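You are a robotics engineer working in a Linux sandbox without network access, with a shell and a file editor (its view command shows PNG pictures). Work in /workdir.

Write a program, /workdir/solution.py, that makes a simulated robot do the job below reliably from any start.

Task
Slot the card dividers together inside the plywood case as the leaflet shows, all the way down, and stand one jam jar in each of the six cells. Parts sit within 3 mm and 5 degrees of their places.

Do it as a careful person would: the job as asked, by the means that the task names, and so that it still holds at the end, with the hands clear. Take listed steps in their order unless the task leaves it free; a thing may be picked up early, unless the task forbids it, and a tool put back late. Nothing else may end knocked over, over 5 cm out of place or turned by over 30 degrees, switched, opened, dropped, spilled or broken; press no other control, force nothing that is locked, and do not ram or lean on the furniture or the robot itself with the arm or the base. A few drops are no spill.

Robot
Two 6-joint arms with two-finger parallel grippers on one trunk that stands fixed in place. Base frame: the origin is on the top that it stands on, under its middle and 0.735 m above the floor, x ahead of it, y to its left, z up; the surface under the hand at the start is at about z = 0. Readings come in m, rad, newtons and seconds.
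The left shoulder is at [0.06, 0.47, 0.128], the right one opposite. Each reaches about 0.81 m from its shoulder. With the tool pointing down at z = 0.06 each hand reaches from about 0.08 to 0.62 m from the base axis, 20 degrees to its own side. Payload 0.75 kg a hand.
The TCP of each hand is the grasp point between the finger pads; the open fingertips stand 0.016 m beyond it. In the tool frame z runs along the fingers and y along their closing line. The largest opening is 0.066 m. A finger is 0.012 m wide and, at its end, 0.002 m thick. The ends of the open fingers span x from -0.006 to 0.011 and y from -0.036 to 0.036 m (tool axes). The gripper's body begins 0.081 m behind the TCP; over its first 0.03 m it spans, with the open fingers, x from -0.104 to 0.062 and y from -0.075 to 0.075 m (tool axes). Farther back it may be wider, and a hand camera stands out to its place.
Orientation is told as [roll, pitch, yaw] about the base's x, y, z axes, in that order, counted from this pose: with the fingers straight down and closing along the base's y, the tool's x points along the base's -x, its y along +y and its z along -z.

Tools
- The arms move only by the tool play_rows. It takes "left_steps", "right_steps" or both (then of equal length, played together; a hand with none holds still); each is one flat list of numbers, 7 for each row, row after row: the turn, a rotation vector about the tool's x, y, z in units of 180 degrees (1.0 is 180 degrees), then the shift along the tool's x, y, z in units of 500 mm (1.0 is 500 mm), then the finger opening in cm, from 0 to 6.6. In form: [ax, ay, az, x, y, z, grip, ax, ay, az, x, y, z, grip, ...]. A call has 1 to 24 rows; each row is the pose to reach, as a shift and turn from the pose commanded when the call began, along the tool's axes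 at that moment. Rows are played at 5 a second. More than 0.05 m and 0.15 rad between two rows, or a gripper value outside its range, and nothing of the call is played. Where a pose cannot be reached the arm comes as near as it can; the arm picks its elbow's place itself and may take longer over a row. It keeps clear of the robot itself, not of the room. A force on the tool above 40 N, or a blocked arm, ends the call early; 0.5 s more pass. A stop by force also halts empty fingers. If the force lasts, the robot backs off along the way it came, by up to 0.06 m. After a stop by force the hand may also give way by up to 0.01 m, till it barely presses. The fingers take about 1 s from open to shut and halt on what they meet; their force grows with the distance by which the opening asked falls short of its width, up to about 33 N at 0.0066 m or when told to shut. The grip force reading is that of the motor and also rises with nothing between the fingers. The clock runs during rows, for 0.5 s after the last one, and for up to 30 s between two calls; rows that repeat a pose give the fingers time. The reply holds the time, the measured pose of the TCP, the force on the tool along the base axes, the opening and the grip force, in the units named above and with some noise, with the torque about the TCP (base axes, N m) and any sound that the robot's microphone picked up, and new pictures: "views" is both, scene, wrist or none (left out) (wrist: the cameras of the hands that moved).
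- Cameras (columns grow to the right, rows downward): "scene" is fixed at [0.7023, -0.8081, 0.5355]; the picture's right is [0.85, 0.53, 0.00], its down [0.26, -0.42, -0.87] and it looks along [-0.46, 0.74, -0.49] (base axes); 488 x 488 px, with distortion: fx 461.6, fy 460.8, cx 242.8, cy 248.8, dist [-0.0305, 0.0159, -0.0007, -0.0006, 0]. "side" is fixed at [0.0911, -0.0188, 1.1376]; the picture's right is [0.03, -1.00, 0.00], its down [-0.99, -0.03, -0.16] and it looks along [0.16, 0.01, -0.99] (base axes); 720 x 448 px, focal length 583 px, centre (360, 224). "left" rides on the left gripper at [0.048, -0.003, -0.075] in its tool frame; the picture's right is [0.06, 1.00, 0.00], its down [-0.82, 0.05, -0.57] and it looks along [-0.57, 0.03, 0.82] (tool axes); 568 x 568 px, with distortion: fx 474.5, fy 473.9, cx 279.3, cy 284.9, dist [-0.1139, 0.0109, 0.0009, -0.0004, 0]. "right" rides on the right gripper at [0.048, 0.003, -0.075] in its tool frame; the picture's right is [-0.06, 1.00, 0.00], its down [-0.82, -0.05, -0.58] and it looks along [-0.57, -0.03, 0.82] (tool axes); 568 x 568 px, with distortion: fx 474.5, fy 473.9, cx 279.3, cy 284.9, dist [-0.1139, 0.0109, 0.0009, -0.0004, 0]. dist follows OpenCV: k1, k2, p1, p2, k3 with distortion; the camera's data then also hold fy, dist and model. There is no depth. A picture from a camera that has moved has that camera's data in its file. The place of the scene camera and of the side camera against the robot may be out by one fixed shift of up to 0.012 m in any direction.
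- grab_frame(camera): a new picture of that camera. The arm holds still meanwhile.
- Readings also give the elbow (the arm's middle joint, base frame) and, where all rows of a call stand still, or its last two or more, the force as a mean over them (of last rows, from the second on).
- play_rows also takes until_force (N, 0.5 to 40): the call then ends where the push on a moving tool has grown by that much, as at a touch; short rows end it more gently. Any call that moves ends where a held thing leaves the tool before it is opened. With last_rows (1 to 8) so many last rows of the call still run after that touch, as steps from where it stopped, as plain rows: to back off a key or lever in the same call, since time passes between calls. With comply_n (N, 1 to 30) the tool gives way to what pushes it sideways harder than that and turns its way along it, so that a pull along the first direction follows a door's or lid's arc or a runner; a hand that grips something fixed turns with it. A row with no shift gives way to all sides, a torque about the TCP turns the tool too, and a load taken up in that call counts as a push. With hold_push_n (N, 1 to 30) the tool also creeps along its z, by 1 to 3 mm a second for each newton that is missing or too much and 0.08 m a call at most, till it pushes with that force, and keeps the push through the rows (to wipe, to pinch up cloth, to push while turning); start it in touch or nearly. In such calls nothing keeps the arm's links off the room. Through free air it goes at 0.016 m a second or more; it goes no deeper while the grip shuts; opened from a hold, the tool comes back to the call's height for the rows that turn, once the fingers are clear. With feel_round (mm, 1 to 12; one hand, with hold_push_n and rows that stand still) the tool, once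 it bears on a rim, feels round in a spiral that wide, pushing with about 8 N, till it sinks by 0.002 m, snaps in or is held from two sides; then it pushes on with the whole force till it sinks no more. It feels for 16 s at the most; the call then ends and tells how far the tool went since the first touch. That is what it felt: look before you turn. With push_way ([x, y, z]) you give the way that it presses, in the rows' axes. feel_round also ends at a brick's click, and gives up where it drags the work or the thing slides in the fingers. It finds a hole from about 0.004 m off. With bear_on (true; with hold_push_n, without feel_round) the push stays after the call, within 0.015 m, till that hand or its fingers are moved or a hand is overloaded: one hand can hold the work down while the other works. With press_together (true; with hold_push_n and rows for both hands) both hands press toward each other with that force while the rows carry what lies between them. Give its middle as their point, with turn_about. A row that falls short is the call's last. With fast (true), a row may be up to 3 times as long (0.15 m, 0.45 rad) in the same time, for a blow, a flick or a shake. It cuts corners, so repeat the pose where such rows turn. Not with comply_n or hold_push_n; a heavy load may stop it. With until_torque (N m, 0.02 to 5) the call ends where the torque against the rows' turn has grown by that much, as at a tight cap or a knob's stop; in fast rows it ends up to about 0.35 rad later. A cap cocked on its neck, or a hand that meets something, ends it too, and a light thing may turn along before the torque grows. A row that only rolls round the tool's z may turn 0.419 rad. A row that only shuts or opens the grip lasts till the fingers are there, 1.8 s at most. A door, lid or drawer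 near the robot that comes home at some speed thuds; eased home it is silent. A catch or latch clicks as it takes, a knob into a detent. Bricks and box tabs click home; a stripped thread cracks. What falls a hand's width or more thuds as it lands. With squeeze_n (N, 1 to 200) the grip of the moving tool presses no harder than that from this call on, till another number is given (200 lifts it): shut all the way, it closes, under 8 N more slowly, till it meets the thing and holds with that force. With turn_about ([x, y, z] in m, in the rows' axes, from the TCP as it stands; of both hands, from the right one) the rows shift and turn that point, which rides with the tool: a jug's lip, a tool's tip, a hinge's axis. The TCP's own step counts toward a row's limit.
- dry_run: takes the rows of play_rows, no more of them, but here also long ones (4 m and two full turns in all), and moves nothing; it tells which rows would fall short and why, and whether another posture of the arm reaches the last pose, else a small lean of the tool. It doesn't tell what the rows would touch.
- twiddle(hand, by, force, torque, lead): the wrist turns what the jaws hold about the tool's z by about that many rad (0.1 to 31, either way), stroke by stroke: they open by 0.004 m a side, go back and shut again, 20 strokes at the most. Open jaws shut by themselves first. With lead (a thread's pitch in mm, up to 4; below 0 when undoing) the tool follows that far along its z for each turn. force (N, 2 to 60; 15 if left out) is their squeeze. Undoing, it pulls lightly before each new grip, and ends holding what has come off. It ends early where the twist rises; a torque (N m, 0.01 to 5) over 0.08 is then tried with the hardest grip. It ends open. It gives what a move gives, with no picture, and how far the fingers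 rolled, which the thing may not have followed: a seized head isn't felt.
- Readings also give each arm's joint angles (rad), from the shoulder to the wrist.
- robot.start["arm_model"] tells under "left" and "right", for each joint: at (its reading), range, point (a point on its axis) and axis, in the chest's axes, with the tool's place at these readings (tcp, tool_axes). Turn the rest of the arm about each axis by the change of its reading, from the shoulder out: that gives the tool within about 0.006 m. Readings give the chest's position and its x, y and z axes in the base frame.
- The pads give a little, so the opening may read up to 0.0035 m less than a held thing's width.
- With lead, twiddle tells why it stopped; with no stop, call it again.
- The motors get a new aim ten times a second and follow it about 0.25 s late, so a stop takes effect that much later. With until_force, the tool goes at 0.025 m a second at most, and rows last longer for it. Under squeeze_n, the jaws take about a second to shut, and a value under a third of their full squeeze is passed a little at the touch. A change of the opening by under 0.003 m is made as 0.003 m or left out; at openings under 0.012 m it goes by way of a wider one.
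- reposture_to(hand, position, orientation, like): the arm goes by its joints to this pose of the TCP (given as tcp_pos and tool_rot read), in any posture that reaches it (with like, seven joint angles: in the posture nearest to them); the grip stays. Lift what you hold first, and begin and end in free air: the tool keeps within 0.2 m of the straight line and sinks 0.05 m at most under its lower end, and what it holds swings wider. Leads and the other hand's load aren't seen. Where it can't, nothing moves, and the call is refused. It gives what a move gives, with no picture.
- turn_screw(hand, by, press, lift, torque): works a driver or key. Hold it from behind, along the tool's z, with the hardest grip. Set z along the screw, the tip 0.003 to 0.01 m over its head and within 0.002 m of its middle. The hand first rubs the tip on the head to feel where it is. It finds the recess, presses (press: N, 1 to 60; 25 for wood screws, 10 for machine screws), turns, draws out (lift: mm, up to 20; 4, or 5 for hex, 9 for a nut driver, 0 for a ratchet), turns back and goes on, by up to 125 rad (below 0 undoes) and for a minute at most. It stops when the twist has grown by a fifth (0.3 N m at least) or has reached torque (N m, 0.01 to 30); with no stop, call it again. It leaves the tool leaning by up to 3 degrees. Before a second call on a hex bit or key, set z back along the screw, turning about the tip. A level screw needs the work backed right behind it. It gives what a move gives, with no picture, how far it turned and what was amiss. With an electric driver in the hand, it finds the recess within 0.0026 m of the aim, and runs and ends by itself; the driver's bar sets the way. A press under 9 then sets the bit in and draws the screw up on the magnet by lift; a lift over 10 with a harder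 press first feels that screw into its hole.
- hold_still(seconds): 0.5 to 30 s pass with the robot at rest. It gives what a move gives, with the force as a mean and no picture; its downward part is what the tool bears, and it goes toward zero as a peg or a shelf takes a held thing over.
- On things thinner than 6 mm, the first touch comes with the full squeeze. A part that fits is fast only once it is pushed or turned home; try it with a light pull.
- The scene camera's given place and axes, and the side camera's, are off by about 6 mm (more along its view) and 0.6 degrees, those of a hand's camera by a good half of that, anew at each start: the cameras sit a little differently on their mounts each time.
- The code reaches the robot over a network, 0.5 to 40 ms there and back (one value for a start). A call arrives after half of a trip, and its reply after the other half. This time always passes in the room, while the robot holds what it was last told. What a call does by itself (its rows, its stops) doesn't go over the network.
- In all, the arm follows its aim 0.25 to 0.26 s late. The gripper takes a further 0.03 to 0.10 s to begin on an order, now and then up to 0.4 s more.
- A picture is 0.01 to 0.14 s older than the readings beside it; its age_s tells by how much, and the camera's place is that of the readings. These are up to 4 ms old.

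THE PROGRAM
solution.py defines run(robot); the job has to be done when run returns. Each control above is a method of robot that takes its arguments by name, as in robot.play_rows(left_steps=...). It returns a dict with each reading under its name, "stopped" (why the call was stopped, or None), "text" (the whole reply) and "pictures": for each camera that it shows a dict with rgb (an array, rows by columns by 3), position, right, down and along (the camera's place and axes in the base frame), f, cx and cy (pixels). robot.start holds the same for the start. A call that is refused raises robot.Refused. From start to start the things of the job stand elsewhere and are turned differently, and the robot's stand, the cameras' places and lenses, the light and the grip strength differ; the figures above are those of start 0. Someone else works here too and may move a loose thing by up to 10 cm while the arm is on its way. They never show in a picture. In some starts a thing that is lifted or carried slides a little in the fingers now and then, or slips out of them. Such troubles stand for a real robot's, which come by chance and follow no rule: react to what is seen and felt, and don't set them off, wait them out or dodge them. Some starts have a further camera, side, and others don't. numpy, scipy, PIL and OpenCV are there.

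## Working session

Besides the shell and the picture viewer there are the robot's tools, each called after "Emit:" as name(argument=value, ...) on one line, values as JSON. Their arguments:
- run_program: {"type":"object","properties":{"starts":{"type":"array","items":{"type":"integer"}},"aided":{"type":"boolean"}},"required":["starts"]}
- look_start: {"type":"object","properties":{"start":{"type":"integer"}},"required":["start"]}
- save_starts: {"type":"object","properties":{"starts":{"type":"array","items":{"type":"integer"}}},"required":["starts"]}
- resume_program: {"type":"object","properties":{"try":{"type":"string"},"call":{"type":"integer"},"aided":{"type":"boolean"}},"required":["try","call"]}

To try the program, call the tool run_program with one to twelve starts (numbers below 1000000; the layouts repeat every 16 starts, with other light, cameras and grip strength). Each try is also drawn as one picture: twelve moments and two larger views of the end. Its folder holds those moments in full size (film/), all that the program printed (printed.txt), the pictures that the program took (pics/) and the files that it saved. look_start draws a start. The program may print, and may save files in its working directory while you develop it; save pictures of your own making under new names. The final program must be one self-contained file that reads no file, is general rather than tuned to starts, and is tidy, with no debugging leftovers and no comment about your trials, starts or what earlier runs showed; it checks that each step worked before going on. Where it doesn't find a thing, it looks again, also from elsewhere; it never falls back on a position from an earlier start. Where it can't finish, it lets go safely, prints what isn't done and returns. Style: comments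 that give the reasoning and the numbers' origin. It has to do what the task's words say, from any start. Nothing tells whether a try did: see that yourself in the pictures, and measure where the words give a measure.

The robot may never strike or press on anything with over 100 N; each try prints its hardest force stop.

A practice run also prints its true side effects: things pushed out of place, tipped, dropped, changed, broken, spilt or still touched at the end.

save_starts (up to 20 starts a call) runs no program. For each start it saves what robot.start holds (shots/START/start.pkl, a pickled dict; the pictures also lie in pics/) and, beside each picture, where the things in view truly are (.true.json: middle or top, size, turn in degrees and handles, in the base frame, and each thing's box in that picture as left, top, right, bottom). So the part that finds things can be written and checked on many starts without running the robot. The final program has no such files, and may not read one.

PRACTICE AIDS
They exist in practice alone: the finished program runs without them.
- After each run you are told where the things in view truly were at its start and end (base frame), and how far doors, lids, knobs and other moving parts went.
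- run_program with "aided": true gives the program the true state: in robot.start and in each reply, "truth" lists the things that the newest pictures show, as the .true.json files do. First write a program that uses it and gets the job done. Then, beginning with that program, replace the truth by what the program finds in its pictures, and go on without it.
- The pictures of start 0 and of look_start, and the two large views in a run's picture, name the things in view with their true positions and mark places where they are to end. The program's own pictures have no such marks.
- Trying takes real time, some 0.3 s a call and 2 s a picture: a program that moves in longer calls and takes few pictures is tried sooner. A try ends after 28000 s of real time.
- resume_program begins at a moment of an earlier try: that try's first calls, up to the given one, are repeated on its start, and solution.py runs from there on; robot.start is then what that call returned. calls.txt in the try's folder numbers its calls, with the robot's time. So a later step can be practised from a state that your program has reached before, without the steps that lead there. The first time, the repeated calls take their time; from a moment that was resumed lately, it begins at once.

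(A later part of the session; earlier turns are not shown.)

View /workdir/dev/v.png

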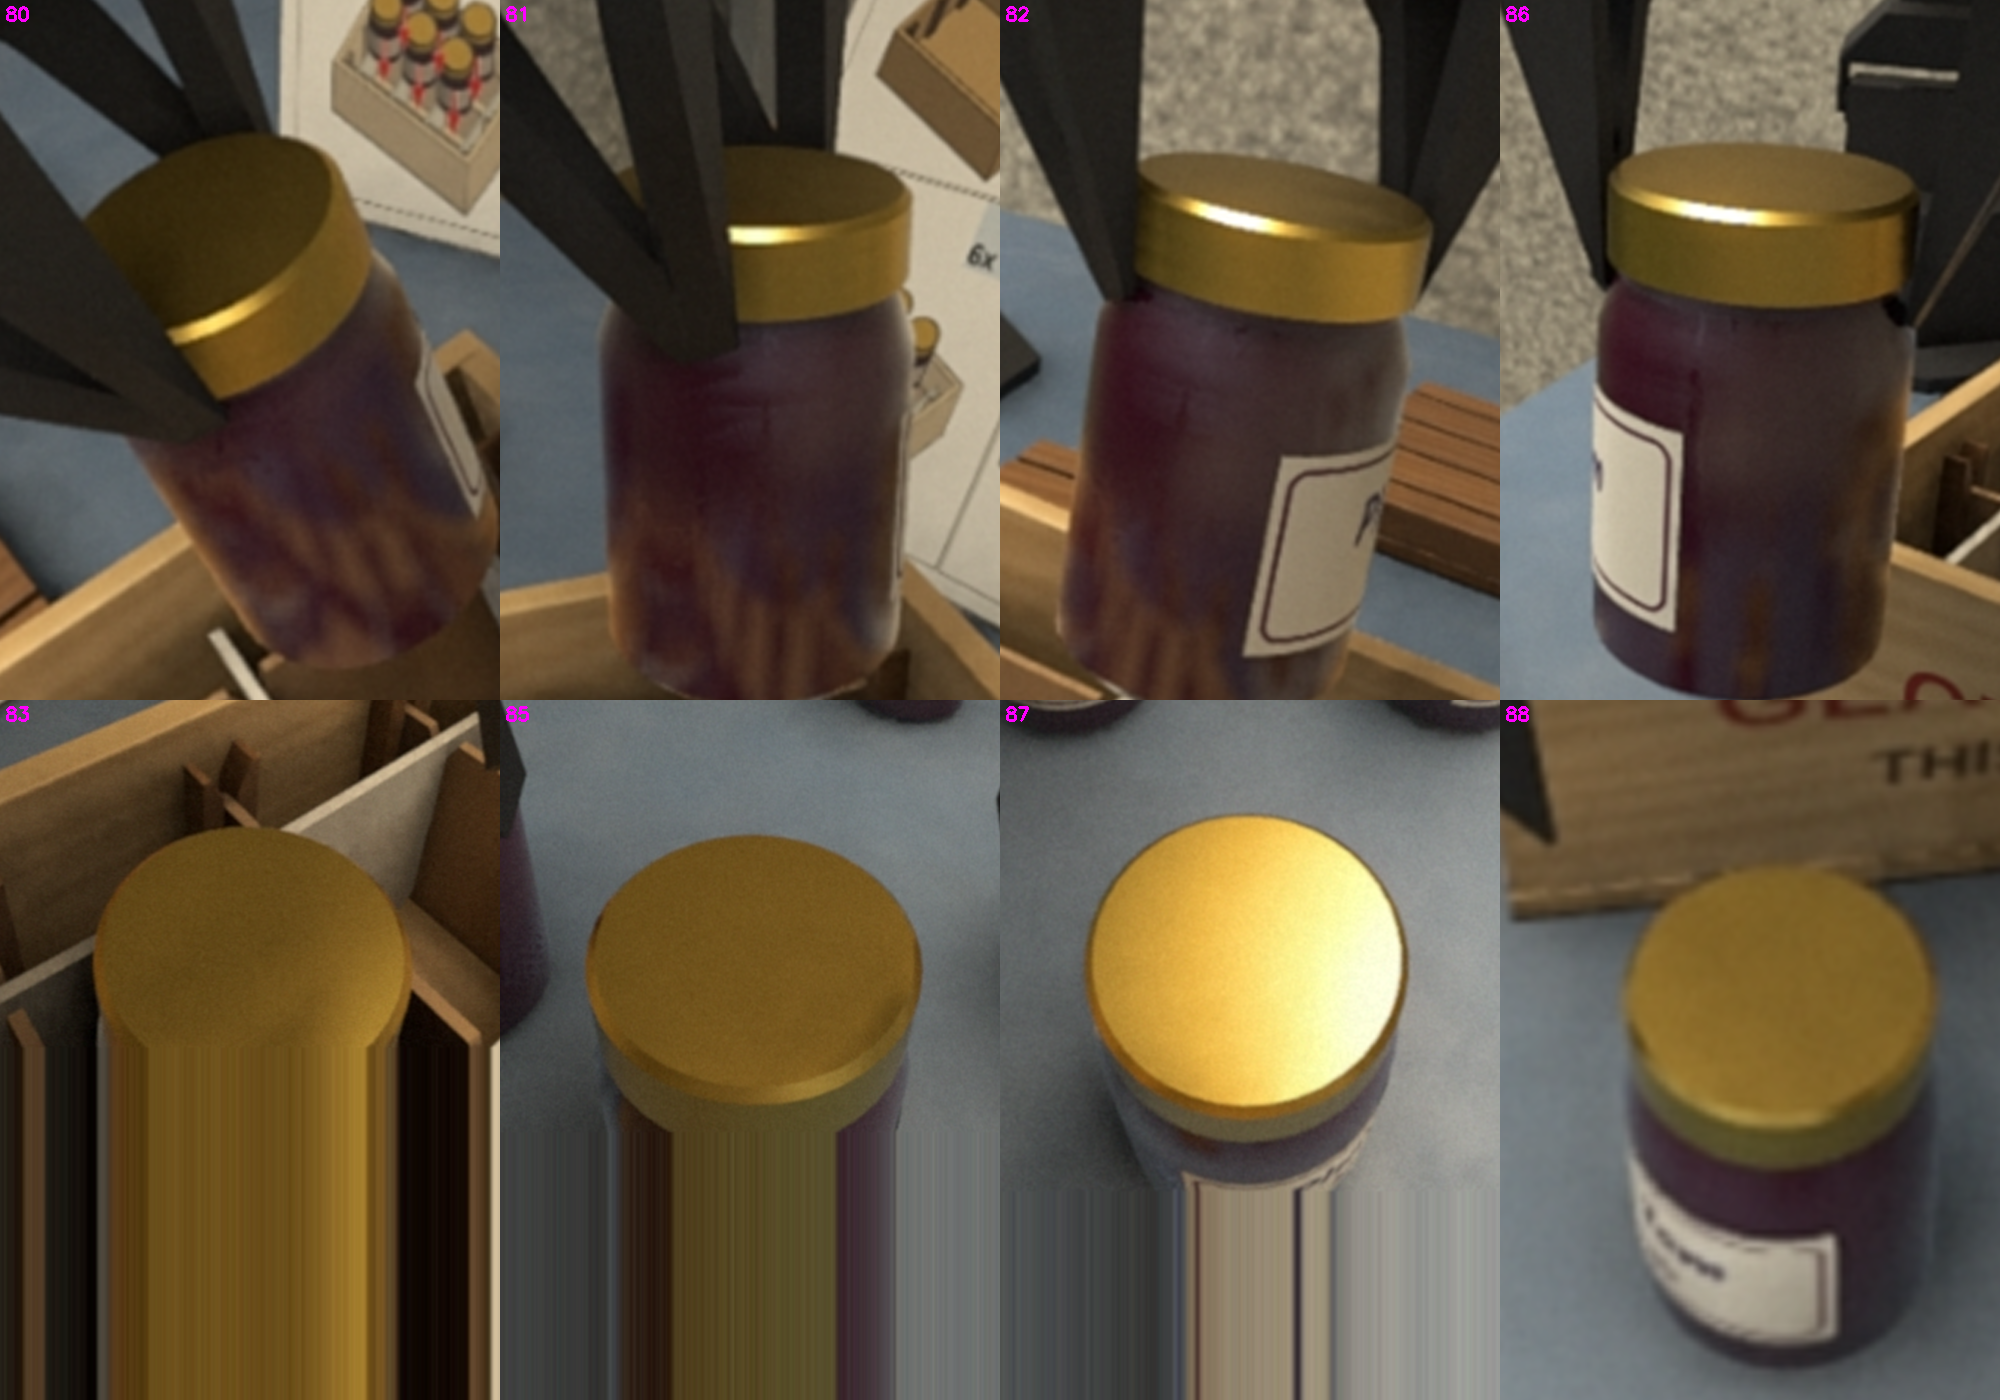

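```bash
cd /workdir/dev; cat /tmp/t15.txt; sed -n '304,342p;385,412p;573,612p' ../runs/007_start8/log.txt | cut -c1-150
```

```text
1 22s
   L l-9/+0.28 r0 c0.4 | l-74/-0.14>+62/-0.00 r21 c0.7 | l+2/+0.14 r21 c0.6
   C l-28/+0.14 r0 c0.1 | l-25/+0.28 r0 c0.4 | l-16/-0.00 r21 c0.6 | l+56/-0.42 r24 c1.4
   J l+1/+0.42 r0 c0.3 | r+4/+0.42 r0 c0.3 | r+1/+0.28 r0 c0.6 | r+2/+0.28 r0 c0.4 | r+1/+0.14 r0 c0.4 | r+0/-0.00 r0 c0.3
6 21s
   L l+0/-0.00 r0 c0.0 | l+0/-0.00 r21 c0.5 | l+2/+0.14 r21 c0.6
   C l+31/-0.00 r0 c0.1 | l-31/-0.00 r0 c0.3 | l+0/-0.00 r21 c0.6 | l+59/-0.14>-60/-0.14 r21 c0.7
   J l+0/+0.28 r0 c0.3 | r+4/+0.42 r0 c0.4 | r+3/+0.28 r0 c0.5 | r+0/+0.14 r0 c0.4 | r+1/+0.14 r0 c0.1 | r+0/-0.00 r0 c0.1
INSERT left jar#15 [-62.0 -31.0] rise [0.0] @514 t841 r747
  v80 r track case#0: True n 272 q 0.83 s 0 [-0.2 0.6 -0.5 1.7 -0.2 2.5]
  v80 r track jar#15: False n 50 q 0.49 s 1 [-1.1 2.8 0.7 38.0 14.0 -1.5]
  v80 r hunt jar#15: False n 49 q 0.52 s 1 [2.1 -2.2 -1.2 -32.4 -10.5 1.1] (18) 
  v81 r track case#0: True n 196 q 0.79 s 1 [-0.1 -1.0 0.1 -0.3 -0.3 -0.3]
  v81 r track jar#15: False n 47 q 0.50 s 1 [1.7 0.8 2.0 10.1 -9.4 2.5]
  v81 r hunt jar#15: False n 47 q 0.50 s 1 [1.1 0.8 2.1 11.5 -4.0 1.7] (18) 
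  v82 r track case#0: True n 195 q 0.83 s 1 [0.1 0.2 -0.3 0.9 1.4 -2.1]
  v82 r track jar#15: True n 57 q 0.73 s 2 [1.5 3.8 -0.1 1.6 -10.5 2.0]
  sigma [0.6 1.1 0.6 0.6 1.1 0.6]
    c529 [0.1 -0.2 106.4] [-0.1 -0.2 106.4] behind 0.4 F [-2.2, 2.3, -1.7]
    c530 [0.2 -0.1 102.7] [-0.0 0.0 102.7] behind -0.6 F [3.8, -4.9, -1.1]
    c531 [0.9 -0.0 102.1] [0.4 0.1 102.1] behind 1.9 F [1.0, -0.3, 0.9]
    c532 [-0.7 0.1 95.6] [-0.8 0.2 95.6] behind -1.5 F [-0.3, -0.4, 0.6]
    c533 [2.1 0.4 94.3] [2.1 0.4 94.3] behind 0.3 F [0.5, -1.4, 0.3]
    c534 [-0.8 0.3 86.5] [-0.5 -0.4 86.5] behind -0.7 F [0.7, 0.8, -0.6]
    c535 [-0.5 0.5 79.9] [-0.4 0.2 79.9] behind -0.1 F [3.2, -3.8, 0.7]
    c536 [-0.1 -1.0 78.8] [-0.1 -0.7 78.8] behind 2.9 F [2.8, -2.7, -1.1]
    c537 [0.6 0.0 71.6] [0.0 0.5 71.6] behind -0.3 F [-0.4, -0.2, 0.7]
    c538 [-1.4 -0.0 66.2] [-0.9 -0.4 66.2] behind -1.8 F [-2.0, 1.1, -0.2]
    c539 [1.3 -0.1 63.6] [0.9 -0.3 63.6] behind 0.6 F [1.6, -2.2, 0.1]
    c540 [0.9 -0.4 62.1] [0.7 -0.2 62.1] behind 2.4 F [1.0, -2.2, -0.1]
    c541 [2.9 0.7 56.8] [2.6 0.3 56.8] behind 0.3 F [0.4, -0.7, 0.5]
    c542 [2.6 -0.2 54.6] [2.1 -0.4 54.6] behind 1.3 F [3.2, -2.3, 0.1]
    c543 [1.2 1.5 50.0] [1.1 1.2 50.0] behind 0.0 F [3.4, -3.2, -0.1]
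    c544 [1.6 0.5 42.0] [1.5 -0.1 42.0] behind -1.0 F [-0.5, 0.4, 1.9]
    c545 [1.3 1.0 35.4] [1.2 0.8 35.4] behind -0.6 F [0.2, -0.6, 0.4]
    c546 [1.4 0.8 28.6] [1.0 0.8 28.6] behind -0.4 F [0.2, 0.5, 0.2]
    c547 [1.9 0.6 22.2] [1.8 0.2 22.2] behind 0.2 F [0.4, -0.2, 1.8]
    c548 [1.7 0.8 14.0] [1.5 0.3 14.0] behind -1.0 F [1.4, 0.9, 1.3]
    c549 [1.7 0.8 7.0] [1.2 0.5 7.0] behind -1.0 F [1.1, 1.7, 1.9]
    c550 [1.9 0.6 2.9] [1.4 0.2 2.9] behind -1.1 F [0.1, 0.4, 2.5]
    c551 [1.7 0.7 2.6] [1.2 0.4 2.6] behind 1.6 F [3.1, -1.7, -0.2]
    c552 [2.1 -0.7 -0.8] [1.6 -0.5 -0.8] behind 1.2 F [-1.3, 1.4, 6.8]
    c553 [2.5 -1.9 -0.5] [2.2 -1.0 -0.5] behind 4.5 F [-1.2, 1.9, 8.9]
    c554 [2.4 -2.1 -0.7] [2.1 -1.2 -0.7] behind -0.2 F [0.3, -2.8, -2.5]
  v83 l track case#0: True n 269 q 0.73 s 0 [-0.3 -1.3 -0.2 -0.7 0.2 -2.2]
  v83 l hunt jar#15: True n 61 q 0.86 s 2 [-0.0 -1.3 0.5 16.1 0.8 0.0] (1) [361.0 123.3 9.5]
jar#15 [-62.0 -31.0] w0 [-0.0 -0.9 0.7 -0.0 -2.7 0.7] @560 t919 r839
INSERT left jar#11 [0.0 -31.0] rise [0.0] @658 t1075 r973
  v105 r track case#0: True n 245 q 0.85 s 0 [0.0 1.3 0.4 1.2 -0.9 0.1]
  v105 r track jar#11: True n 52 q 0.60 s 1 [1.0 3.4 0.5 12.3 -1.8 -0.4]
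  v106 r track case#0: True n 237 q 0.82 s 1 [0.3 -0.6 0.4 -0.1 0.0 -0.2]
  v106 r track jar#11: False n 47 q 0.30 s 1 [0.0 -0.5 0.6 1.5 1.1 0.1]
  v106 r hunt jar#11: False n 45 q 0.54 s 15 [0.1 1.3 2.4 50.8 8.5 -0.5] (18) 
  v107 r track case#0: True n 277 q 0.76 s 0 [0.2 -0.1 0.1 1.0 -0.4 0.1]
  v107 r track jar#11: False n 44 q 0.43 s 0 [0.5 -0.1 0.3 0.8 -0.9 0.1]
  v107 r hunt jar#11: False n 43 q 0.67 s 7 [1.2 0.7 1.2 17.5 -4.7 0.2] (18) 
  sigma [0.9 1.1 0.8 0.8 1.2 0.8]
    c669 [-2.7 0.0 106.0] [-2.5 0.2 106.0] behind 0.0 F [0.9, -0.8, 0.3]
    c670 [0.9 -0.4 103.1] [0.6 -0.7 103.1] behind 0.1 F [-0.3, 0.4, 0.5]
    c671 [-0.3 1.0 98.5] [-0.2 0.5 98.5] behind -1.5 F [5.4, -8.4, -1.1]
    c672 [-0.7 0.4 94.8] [-0.4 0.2 94.8] behind -2.2 F [1.3, -1.3, -4.1]
    c673 [-0.1 0.5 94.8] [0.0 0.3 94.8] behind 0.8 F [0.5, -1.2, -2.6]
    c674 [1.0 -0.5 87.1] [1.0 -0.2 87.1] behind -0.2 F [0.4, -1.7, 0.4]
    c675 [1.1 0.3 81.2] [1.0 0.4 81.2] behind 1.2 F [0.7, 0.0, 0.7]
    c676 [0.9 0.1 77.1] [0.7 0.2 77.1] behind -0.8 F [-0.6, 0.4, -1.1]
    c677 [0.6 -0.7 74.8] [0.6 -0.5 74.8] behind 0.2 F [1.3, -2.0, -0.2]
    c678 [0.2 -1.1 73.5] [0.3 -0.7 73.5] behind 2.3 F [1.9, -2.9, 0.7]
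    c679 [-2.4 0.6 67.2] [-2.2 0.5 67.2] behind -0.8 F [0.4, -0.5, 1.2]
    c680 [-0.1 0.5 63.5] [0.1 0.5 63.5] behind -0.3 F [0.1, -0.9, -0.6]
    c681 [-0.2 -0.6 61.1] [0.1 -0.4 61.1] behind 0.8 F [0.4, -0.4, 3.5]
    c682 [0.2 -0.0 57.2] [0.4 -0.4 57.2] behind 0.4 F [1.1, 0.3, 0.7]
    c683 [0.1 -0.6 55.7] [0.4 -0.6 55.7] behind 2.3 F [2.3, -1.5, 0.5]
    c684 [0.2 -0.4 50.1] [0.0 -0.3 50.1] behind 0.1 F [-0.3, 1.3, 0.5]
    c685 [-0.8 0.7 42.8] [-0.8 0.9 42.8] behind -0.3 F [1.1, -1.0, 0.5]
    c686 [-0.3 0.9 35.4] [-0.1 0.8 35.4] behind -0.7 F [-0.8, 0.8, -0.3]
INSERT right jar#14 [0.0 31.0] rise [0.0] @896 t1508 r1447
  v142 l track case#0: True n 209 q 0.80 s 0 [0.3 0.1 -0.2 -1.5 0.2 0.3]
  v142 l track jar#14: True n 71 q 0.57 s 4 [0.2 0.2 -5.9 10.1 -4.5 -0.1]
  v143 l track case#0: True n 241 q 0.78 s 1 [0.2 0.6 -0.5 0.9 -2.4 -0.3]
  v143 l track jar#14: False n 66 q 0.48 s 0 [-0.1 0.7 0.4 0.9 3.2 0.4]
  v143 l hunt jar#14: False n 66 q 0.51 s 3 [1.2 -0.2 0.5 -10.8 -3.4 -1.7] (18) 
  v144 l track case#0: True n 212 q 0.85 s 1 [0.6 0.1 -0.5 0.4 -2.5 0.0]
  v144 l track jar#14: False n 50 q 0.42 s 1 [0.1 1.1 0.5 4.7 -1.1 0.0]
  v144 l hunt jar#14: False n 50 q 0.60 s 14 [2.3 4.5 0.9 45.6 -21.0 -1.4] (18) 
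  sigma [0.6 1.6 0.7 0.5 1.2 0.7]
    c910 [-0.7 0.6 101.8] [-0.3 0.9 101.8] behind -4.1 F [-1.4, -2.3, -6.4]
    c911 [-0.2 1.9 92.8] [-0.0 2.2 92.8] behind -5.1 F [6.4, 17.5, 1.8]
    c912 [-0.1 0.4 94.8] [0.1 0.6 94.8] behind 0.8 F [5.1, 18.5, 1.5]
    c913 [0.4 -1.8 87.5] [0.5 -1.9 87.5] behind 0.1 F [5.0, 16.0, -0.2]
    c914 [0.6 -2.2 78.3] [0.5 -1.8 78.3] behind -1.7 F [2.6, 6.1, 0.6]
    c915 [0.4 -0.4 76.6] [0.5 -0.7 76.6] behind 1.7 F [0.6, 4.0, 0.2]
    c916 [0.3 2.0 76.7] [0.4 1.1 76.7] behind 5.2 F [-2.2, -4.9, -2.8]
    c917 [0.5 -3.9 68.8] [0.6 -2.1 68.8] behind -4.0 F [-4.3, -13.3, -7.0]
    c918 [1.1 -1.3 67.8] [1.0 -0.3 67.8] behind -1.3 F [4.7, 10.3, -0.3]
    c919 [1.0 -0.4 65.1] [0.9 0.3 65.1] behind -0.1 F [4.7, 12.6, -0.5]
    c920 [0.6 -0.4 59.7] [0.5 0.3 59.7] behind -1.7 F [4.1, 13.7, -1.1]
    c921 [0.7 -1.1 56.7] [0.5 -0.1 56.7] behind -0.9 F [4.5, 14.2, 0.5]
    c922 [0.4 -0.9 54.2] [0.5 -0.1 54.2] behind 0.4 F [3.4, 10.1, -0.1]
    c923 [0.2 -0.2 50.3] [0.4 0.3 50.3] behind 0.3 F [3.4, 10.9, 0.5]
    c924 [1.5 -1.0 40.0] [1.4 -0.3 40.0] behind -3.2 F [5.7, 13.6, -0.6]
    c925 [1.5 0.3 37.8] [1.4 0.6 37.8] behind 1.6 F [2.9, 10.1, -0.7]
    c926 [1.9 -1.0 27.9] [1.6 -0.6 27.8] behind -1.3 F [1.8, 4.7, -0.4]
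    c927 [1.2 -1.4 24.4] [0.9 -1.0 24.4] behind 2.3 F [0.2, 1.4, -0.6]
    c928 [0.2 -1.0 14.8] [0.4 -0.8 14.8] behind -0.2 F [1.3, 1.4, 1.5]
    c929 [1.0 -2.9 7.8] [1.0 -2.1 7.8] behind -0.2 F [-0.2, -3.1, 0.8]
    c930 [0.1 -0.8 4.8] [0.2 -0.5 4.8] behind 0.2 F [1.2, 0.7, 0.9]
    c931 [0.1 -1.1 1.5] [0.2 -0.9 1.5] behind 0.1 F [-0.5, 1.7, -1.2]
    c932 [0.1 -0.4 -0.0] [0.1 -0.3 -0.0] behind 1.8 F [-2.5, -9.5, -1.0]
    c933 [0.1 -0.4 -0.0] [-0.0 -0.2 -0.0] behind 5.0 F [-0.2, -2.5, 7.3]
    c934 [0.5 -0.8 0.2] [0.1 -0.5 0.2] behind 0.3 F [-3.1, -5.9, -4.2]
  v145 r track case#0: True n 302 q 0.88 s 0 [0.2 -0.2 -0.0 0.7 0.8 -1.2]
  v145 r hunt jar#14: True n 84 q 0.72 s 1 [0.7 0.6 -2.1 7.6 8.7 -0.1] (1) [287.2 76.5 7.7]
jar#14 [0.0 31.0] w0 [0.5 0.3 -2.0 1.4 -0.2 -2.0] @940 t1578 r1520
  v146 r track jar#12: True n 44 q 0.94 s 0 [0.3 1.1 -0.4 0.1 -0.0 -0.1]
  v147 r track jar#12: True n 95 q 0.89 s 1 [0.6 0.4 -0.4 -0.2 0.3 -0.1]
```

```bash
cd /workdir/dev; python3 t17.py 007_start8 left 500 556; python3 t17.py 007_start8 right 890 936
```

```text
501 14 dcmd -251.2  211.6 -299.2 -139.0 -705.0 | dq -245.3  204.2 -283.0 -137.0 -701.0 | lag   -4.7   -0.4  -31.1   -0.3    5.0   -7.7
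502  0 dcmd    0.0    0.0    0.0    0.0    0.0 | dq    0.3    1.7   -2.3   -1.2    0.6 | lag   -5.0   -2.2  -28.8    0.9    4.4   -8.5
504  7 dcmd    8.2   17.6   82.9    1.4  -93.3 | dq    3.2   25.0   59.3    3.5  -90.0 | lag    0.1   -9.6   -5.2   -1.2    1.2   -1.2
505  0 dcmd    0.0    0.0    0.0    0.0    0.0 | dq    0.2   -0.1    1.6   -0.0   -1.4 | lag   -0.2   -9.5   -6.8   -1.2    2.6   -1.3
507  6 dcmd   -6.8    7.5   38.2   -3.1  -46.0 | dq   -3.1    8.2   32.7   -4.9  -42.1 | lag   -3.8  -10.2   -1.3    0.6   -1.2    2.9
508  6 dcmd    7.4  -10.7   16.9    2.8  -18.6 | dq    1.3    0.3   15.3   -0.1  -17.6 | lag    2.2  -21.2    0.4    3.5   -2.3   -0.3
509  6 dcmd   -3.4   17.8   15.8   -0.1  -19.3 | dq    1.0    4.9   13.9    1.7  -16.0 | lag   -2.2   -8.4    2.3    1.7   -5.6   -1.1
510  6 dcmd    1.0    5.6   14.6    1.7  -20.2 | dq   -0.7    6.5   14.2    7.4  -23.5 | lag   -0.4   -9.2    2.7   -4.0   -2.3    6.9
511  6 dcmd   -0.7    5.2   12.9   -7.0  -16.5 | dq   -0.4    9.3   11.7  -13.6  -12.3 | lag   -0.8  -13.3    3.9    2.7   -6.5   -1.7
512  3 dcmd    0.0    0.0    0.0    0.0    0.0 | dq   -0.3    0.1    1.9    5.4   -6.0 | lag   -0.5  -13.4    2.0   -2.7   -0.5    2.8
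513  9 dcmd   -0.6  -42.7  -59.2    6.2   72.3 | dq    0.9   -8.5  -38.2   -0.5   69.5 | lag   -2.1  -47.6  -19.0    4.0    2.2   -5.6
514 12 dcmd    0.9   15.7 -303.6   -0.5  311.9 | dq   -1.9  -14.4 -295.3    5.6  306.5 | lag    0.7  -17.5  -27.2   -2.1    7.7   -0.4
515  0 dcmd    0.0    0.0    0.0    0.0    0.0 | dq   -0.3    0.8   -3.6    0.1    1.7 | lag    1.0  -18.3  -23.7   -2.1    5.9   -0.3
516  0 dcmd    0.0    0.0    0.0    0.0    0.0 | dq   -0.0   -1.3    1.8    0.0   -2.4 | lag    1.1  -17.0  -25.4   -2.2    8.3   -0.1
517 21 dcmd  556.7 -529.3  788.0  -34.4 -266.2 | dq  555.8 -532.6  760.2  -37.2 -254.1 | lag    1.9  -13.7    2.3    0.6   -3.8    0.8
518  0 dcmd    0.0    0.0    0.0    0.0    0.0 | dq   -0.5    0.0    2.7    0.3   -1.8 | lag    2.4  -13.7   -0.4    0.3   -2.0    1.3
519  0 dcmd    0.0    0.0    0.0    0.0    0.0 | dq   -0.0   -0.4    1.2    0.0   -0.8 | lag    2.4  -13.3   -1.6    0.3   -1.3    1.4
520  0 dcmd    0.0    0.0    0.0    0.0    0.0 | dq    0.0    0.1    0.9    0.0   -1.0 | lag    2.4  -13.4   -2.4    0.3   -0.3    1.4
522  0 dcmd    0.0    0.0    0.0    0.0    0.0 | dq    0.3    1.2    2.4    0.1   -1.6 | lag    2.2  -14.6   -4.8    0.2    1.3    1.2
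523  0 dcmd    0.0    0.0    0.0    0.0    0.0 | dq   -0.3    1.0   -1.4    0.3    2.4 | lag    2.5  -15.6   -3.4   -0.1   -1.1    1.5
525  0 dcmd    0.0    0.0    0.0    0.0    0.0 | dq   -0.4    0.2    0.8    0.2   -1.0 | lag    2.8  -15.8   -4.3   -0.3   -0.1    1.9
526  0 dcmd    0.0    0.0    0.0    0.0    0.0 | dq    0.0    0.1    0.6    0.0   -0.7 | lag    2.8  -15.8   -4.8   -0.3    0.5    1.9
527  0 dcmd    0.0    0.0    0.0    0.0    0.0 | dq    0.0    0.0    0.3    0.0   -0.3 | lag    2.8  -15.9   -5.1   -0.3    0.9    1.9
529  2 dcmd    2.4   13.2   -2.4  -11.7   -9.5 | dq    2.2   11.4   -0.7   -9.7   -5.0 | lag    3.0  -14.1   -6.8   -2.3   -3.7    1.8
530  2 dcmd   -3.6  -12.1   13.4    4.2   -9.2 | dq    0.4   -0.1   13.1   -0.7  -15.0 | lag   -1.0  -26.0   -6.5    2.6    2.1   -2.5
531  2 dcmd    0.4   14.9    5.8   -0.7   -6.7 | dq   -0.8    0.2    1.8    4.9   -2.4 | lag    0.2  -11.4   -2.5   -2.9   -2.2    2.1
532  6 dcmd    3.9    5.9    9.7   -6.8  -11.3 | dq   -0.8    2.4   18.8   -4.8  -20.6 | lag    4.9   -7.9  -11.5   -4.9    7.1    1.4
533  2 dcmd    3.9    2.9   -2.2    4.3    0.1 | dq    7.6    3.3   -0.3   -4.0   -1.0 | lag    1.1   -8.3  -13.5    3.4    8.2   -1.3
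534  6 dcmd   -9.5    4.4   23.6   -3.5  -27.0 | dq   -6.1   10.3   10.8    0.3  -11.9 | lag   -2.3  -14.3   -0.7   -0.4   -6.9    0.8
535  6 dcmd    2.9   -9.7   22.7    0.3  -29.3 | dq   -0.0   -0.2   23.9    0.8  -28.8 | lag    0.6  -23.8   -1.8   -0.9   -7.5   -1.5
536  2 dcmd   -0.0   -0.2   11.1    0.8  -15.8 | dq   -0.2    0.4    5.3    0.6  -12.7 | lag    0.8  -24.3    4.0   -0.8  -10.6    6.0
537  6 dcmd    4.2   17.2   13.6    0.6  -15.8 | dq    0.5   -0.2   25.8    0.6  -29.1 | lag    4.5   -6.9   -8.1   -0.7    2.7    2.4
538  2 dcmd   -1.7    9.7   -1.7   -6.1   -1.0 | dq    0.5   12.6   -1.0   -8.5    0.3 | lag    2.3   -9.8   -8.8    1.7    1.3   -3.2
539  2 dcmd    0.5  -10.2   17.2    9.6  -20.8 | dq    0.0    1.4    8.2   11.0  -13.5 | lag    2.8  -21.4    0.2    0.3   -6.0    2.2
540  2 dcmd    0.0    1.4    7.4   -7.4  -10.3 | dq    2.2   -0.8    7.4   -8.0  -10.1 | lag    0.5  -19.2    0.2    0.8   -6.2   -7.1
541  6 dcmd   -2.8   16.4    7.3    2.2  -10.3 | dq    3.4    7.8    6.2    2.3   -7.3 | lag   -5.7  -10.6    1.3    0.7   -9.3   -8.8
542  2 dcmd    0.0   -9.4    7.2    2.3  -10.3 | dq   -3.2    2.3    5.4    4.8  -11.0 | lag   -2.5  -22.4    3.1   -1.7   -8.6   -2.0
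543  6 dcmd    0.0    2.3    7.1   -5.8  -10.3 | dq    0.3   -0.3   16.1   -4.9  -14.4 | lag   -2.8  -19.8   -5.9   -2.6   -4.6    0.0
544  6 dcmd    0.0   20.8   14.9   -1.0  -22.2 | dq   -0.2   14.3    7.9    0.2  -18.3 | lag   -2.5  -13.2    1.1   -3.8   -8.4   -3.1
545  6 dcmd    0.0    7.8   14.4   -1.1  -22.1 | dq    0.3    2.4   21.8   -2.4  -28.9 | lag   -2.8   -7.8   -6.3   -2.5   -1.6    0.8
546  6 dcmd    0.0    8.3   13.8   -1.1  -22.1 | dq   -2.2    7.1   15.4    4.8  -24.7 | lag   -0.5   -6.6   -7.8   -8.4    1.0    5.9
547  6 dcmd    3.3    8.7   13.3   -1.2  -22.0 | dq    2.9   12.5    4.4   -5.6  -11.7 | lag   -0.1  -10.4    1.1   -4.0   -9.4    4.2
548  6 dcmd   -3.2    9.2   12.8   -1.3  -22.0 | dq   -0.8   10.7   14.8    0.1  -24.6 | lag   -2.5  -11.9   -1.0   -5.3   -6.8    0.3
549  6 dcmd    0.0    9.7   12.3   -1.4  -21.9 | dq   -0.8    7.5   16.1   -0.6  -26.8 | lag   -1.7   -9.8   -4.8   -6.1   -1.9    1.6
550  2 dcmd    0.0    5.7    6.8   -0.8  -12.5 | dq    0.0    6.8    5.7   -0.0  -12.5 | lag   -1.7  -10.8   -3.7   -6.9   -1.9    0.4
551  2 dcmd    0.0   -9.2    5.0   -0.6   -9.4 | dq   -0.2   -0.2    1.4    0.1   -1.2 | lag   -1.5  -19.9   -0.1   -7.7  -10.0    0.7
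552  2 dcmd    4.2   18.2    4.9   -0.7   -9.4 | dq    0.5    5.7    6.5   -1.6  -18.1 | lag    2.3   -7.5   -1.8   -6.7   -1.3    0.9
553  2 dcmd   -4.2    4.6    4.8   -0.7   -9.3 | dq    3.1   -1.4    2.9   -8.7   -8.0 | lag   -5.1   -1.5    0.1    1.3   -2.6   -8.7
554  2 dcmd    7.8  -18.5   -9.9    1.7    4.3 | dq   -0.4    0.7   -0.3    0.2   -0.4 | lag    3.1  -20.8   -9.5    2.9    2.1    0.9
555  3 dcmd    0.0    0.0    0.0    0.0    0.0 | dq    1.3   -0.8    1.0    1.1   -1.5 | lag    1.9  -20.0  -10.6    1.8    3.6   -1.3
556  8 dcmd    0.9  -46.9  -48.3    9.9   79.9 | dq    3.1  -36.2  -48.1   13.1   84.3 | lag   -0.4  -30.7  -10.8   -1.4   -0.8    0.1
890  6 dcmd  -10.2   11.7   14.0    8.3  -25.9 | dq   -1.7   17.6   11.7   -0.6  -23.7 | lag   -5.2    0.1   -3.2    7.6   -5.4   -6.0
891  6 dcmd   -2.8    9.6   16.1   -2.0  -29.3 | dq   -6.4   13.3   15.2    3.6  -36.0 | lag   -1.5   -3.6   -2.3    2.1    1.4   -1.0
892  6 dcmd    7.5   10.2   15.1   -2.8  -24.3 | dq    4.5    7.9   17.6    0.8  -22.7 | lag    1.4   -1.3   -4.7   -1.5   -0.3    6.9
893  6 dcmd   -8.0   14.5   12.5   -6.7  -27.6 | dq   -7.6   13.4   11.7   -4.1  -22.2 | lag    1.0   -0.2   -4.0   -4.1   -5.7   10.1
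894  3 dcmd    0.0    0.0    0.0    0.0    0.0 | dq    0.9    0.6    0.1   -5.2   -3.8 | lag    0.1   -0.9   -4.1    1.1   -1.9    0.6
895  9 dcmd    2.1  -75.7  -65.7    8.2  111.9 | dq    3.4  -57.3  -50.9    8.0  109.5 | lag   -1.1  -19.3  -18.9    1.3    0.5    3.5
896 11 dcmd   -3.2  -98.9 -256.2   10.1  354.9 | dq   -1.0 -106.2 -249.7    5.8  356.5 | lag   -3.3  -12.0  -25.4    5.7   -1.0   -3.0
897 20 dcmd  -39.1  985.6 -999.0 -122.6  248.6 | dq  -40.6  982.2 -999.0 -110.3  238.8 | lag   -1.8   -8.6  -23.2   -6.6    8.8    4.0
898  5 dcmd   -5.6  145.0 -178.2  -17.2   37.0 | dq   -4.3  143.7 -177.5  -21.1   40.6 | lag   -3.1   -7.3  -23.9   -2.7    5.2    2.7
899  0 dcmd    0.0    0.0    0.0    0.0    0.0 | dq   -0.6    1.4   -0.7    0.2   -0.7 | lag   -2.5   -8.7  -23.1   -3.0    5.9    3.3
900  0 dcmd    0.0    0.0    0.0    0.0    0.0 | dq   -0.2    1.3   -1.5    0.1    0.2 | lag   -2.3  -10.0  -21.6   -3.1    5.7    3.5
902  0 dcmd    0.0    0.0    0.0    0.0    0.0 | dq    0.4    1.5   -1.4   -2.0    0.8 | lag   -2.7  -11.5  -20.2   -1.0    4.9    2.7
903  0 dcmd    0.0    0.0    0.0    0.0    0.0 | dq    0.1   -1.0    3.1   -0.1   -2.1 | lag   -2.8  -10.5  -23.3   -0.9    7.0    2.3
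904  0 dcmd    0.0    0.0    0.0    0.0    0.0 | dq   -0.2    0.1    0.1    0.1   -0.3 | lag   -2.6  -10.6  -23.4   -1.0    7.2    2.5
905  0 dcmd    0.0    0.0    0.0    0.0    0.0 | dq    0.1    0.4   -0.4   -0.0   -0.0 | lag   -2.7  -11.0  -23.0   -1.0    7.3    2.4
907  0 dcmd    0.0    0.0    0.0    0.0    0.0 | dq   -0.2    1.2   -1.0    0.1   -0.2 | lag   -2.5  -12.2  -22.0   -1.1    7.4    2.6
908  0 dcmd    0.0    0.0    0.0    0.0    0.0 | dq   -0.2    0.1    0.1    0.1   -0.3 | lag   -2.3  -12.3  -22.1   -1.1    7.7    2.8
910  6 dcmd    1.7  -19.4  -33.5   13.9   30.9 | dq   -0.5    0.1  -30.9   13.0   30.8 | lag   -0.1  -31.8  -24.7   -0.3    7.7   -1.2
911  2 dcmd   -0.5  -14.9   49.8  -11.0  -36.7 | dq    0.6   -0.6   31.9   -4.8  -30.8 | lag   -1.2  -46.1   -6.8   -6.4    1.8    2.6
912  2 dcmd    0.6  -17.2   21.9    3.9  -13.5 | dq   -0.5  -10.5   12.1    1.1   -4.3 | lag   -0.1  -52.8    3.0   -3.6   -7.5    1.1
913  6 dcmd   -0.5   -5.3   36.3   -6.2  -29.6 | dq    0.4  -18.7   57.5   -4.2  -39.7 | lag   -1.0  -39.5  -18.1   -5.7    2.6    1.3
914  6 dcmd    0.4   26.4   20.8    3.4  -22.8 | dq   -0.4    1.0   27.8   -0.5  -24.1 | lag   -0.2  -14.1  -25.1   -1.8    4.0   -0.9
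915  2 dcmd   -0.4    1.5   11.9   -0.5  -15.7 | dq   -0.1   -1.8   10.6   -0.3  -15.9 | lag   -0.5  -10.8  -23.9   -2.0    4.2    2.9
916  6 dcmd   -0.1    2.4   10.4   -0.3  -10.8 | dq   -0.3    1.0    0.0    0.6   -9.0 | lag   -0.3   -9.4  -13.5   -2.9    2.4    0.6
917  2 dcmd    4.2    5.4    5.0    0.6   11.3 | dq   -0.2   11.5   -1.2    0.9   20.6 | lag    4.1  -15.5   -7.3   -3.3   -6.9    5.4
918  2 dcmd   -0.0  -24.8   14.1   -6.3  -20.2 | dq   -0.3    1.1    3.7   -2.3  -12.8 | lag    4.4  -41.4    3.1   -7.2  -14.3    6.4
919  2 dcmd   -0.0   -0.5   13.6    4.9  -12.9 | dq    1.0   -1.3   12.3   -3.3  -14.5 | lag    3.4  -40.6    4.4    1.0  -12.8    2.3
920  2 dcmd   -4.0   -0.3   13.2   -3.3  -12.7 | dq    0.3   -0.7   19.3   -0.0  -18.6 | lag   -0.9  -40.2   -1.7   -2.3   -6.9   -0.6
921  2 dcmd    0.3   -0.0   12.8   -0.0  -12.6 | dq    0.0    0.1    9.1   -0.5   -6.8 | lag   -0.6  -40.3    2.0   -1.8  -12.7    7.2
922  2 dcmd    0.0    0.2   12.4   -0.5  -12.4 | dq   -0.6   -0.8    9.9    0.9  -10.3 | lag   -0.0  -39.4    4.4   -3.2  -14.9    3.0
923  2 dcmd   -0.6    0.4   12.0    0.9  -12.3 | dq   -0.1   -0.1   13.7    0.0  -16.2 | lag   -0.5  -38.9    2.8   -2.3  -11.0   -2.3
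924  6 dcmd    4.2    1.2   20.5   -7.6  -21.4 | dq   -1.2    0.0   34.1   -3.7  -32.5 | lag    4.9  -37.7  -10.9   -6.2    0.2    6.4
925  2 dcmd   -0.0    1.9   20.3    3.9  -21.9 | dq   -0.0    0.7    7.3   -1.3  -12.2 | lag    4.9  -36.5    2.1   -1.0   -9.6    7.8
926  6 dcmd   -0.0   16.6   19.2   -7.4  -21.4 | dq    0.0   -1.2   35.5   -3.8  -33.1 | lag    4.9  -18.6  -14.1   -4.6    2.1    6.9
927  6 dcmd   -0.0   -1.2   18.2    2.3  -21.1 | dq    1.3    0.9    9.9   -1.5   -9.5 | lag    3.5  -20.8   -5.7   -0.8   -9.5    6.1
928  6 dcmd   -4.1   18.0   17.3   -1.5  -20.7 | dq   -0.5    2.9   27.5    1.7  -33.5 | lag   -0.1   -5.7  -16.0   -4.1    3.4    4.2
929  6 dcmd    4.1    4.3   16.4   -6.8  -20.3 | dq   -0.2    4.9   13.5   -3.8  -10.2 | lag    4.3   -6.3  -13.2   -7.0   -6.7    4.3
930  2 dcmd   -0.0    2.3    7.7    4.7   -9.8 | dq    1.4    4.9    2.8   -1.9  -12.3 | lag    2.8   -9.0   -8.3   -0.4   -4.2   -1.9
931  2 dcmd   -3.4  -10.9    6.9   -1.9   -9.0 | dq   -0.0   -0.7   12.9   -1.1  -14.1 | lag   -0.6  -19.2  -14.3   -1.2    0.9   -0.1
932  2 dcmd   -0.0   15.4    6.8   -1.1   -8.9 | dq    0.0    2.9    0.3   -0.4   -4.1 | lag   -0.6   -6.6   -7.8   -1.9   -3.9    0.0
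933  2 dcmd    0.0    2.4    6.6   -0.4   -8.9 | dq    0.8    0.8   -1.6   -1.9    1.7 | lag   -1.4   -5.0    0.3   -0.4  -14.5   -1.2
934  2 dcmd    0.8  -14.9  -17.8   -1.9   20.8 | dq    1.4   -0.1   -0.8   -4.6    3.0 | lag   -2.0  -19.8  -16.7    2.3    3.3   -4.1
935  3 dcmd    0.0    0.0    0.0    0.0    0.0 | dq    0.0   -0.1   -0.4    0.0    0.6 | lag   -2.0  -19.7  -16.2    2.3    2.8   -4.0
936  8 dcmd    1.4  -26.8  -65.5    6.3   79.3 | dq   -0.3  -14.2  -63.9    7.7   76.7 | lag   -0.3  -32.3  -17.8    0.9    5.4   -3.8
```

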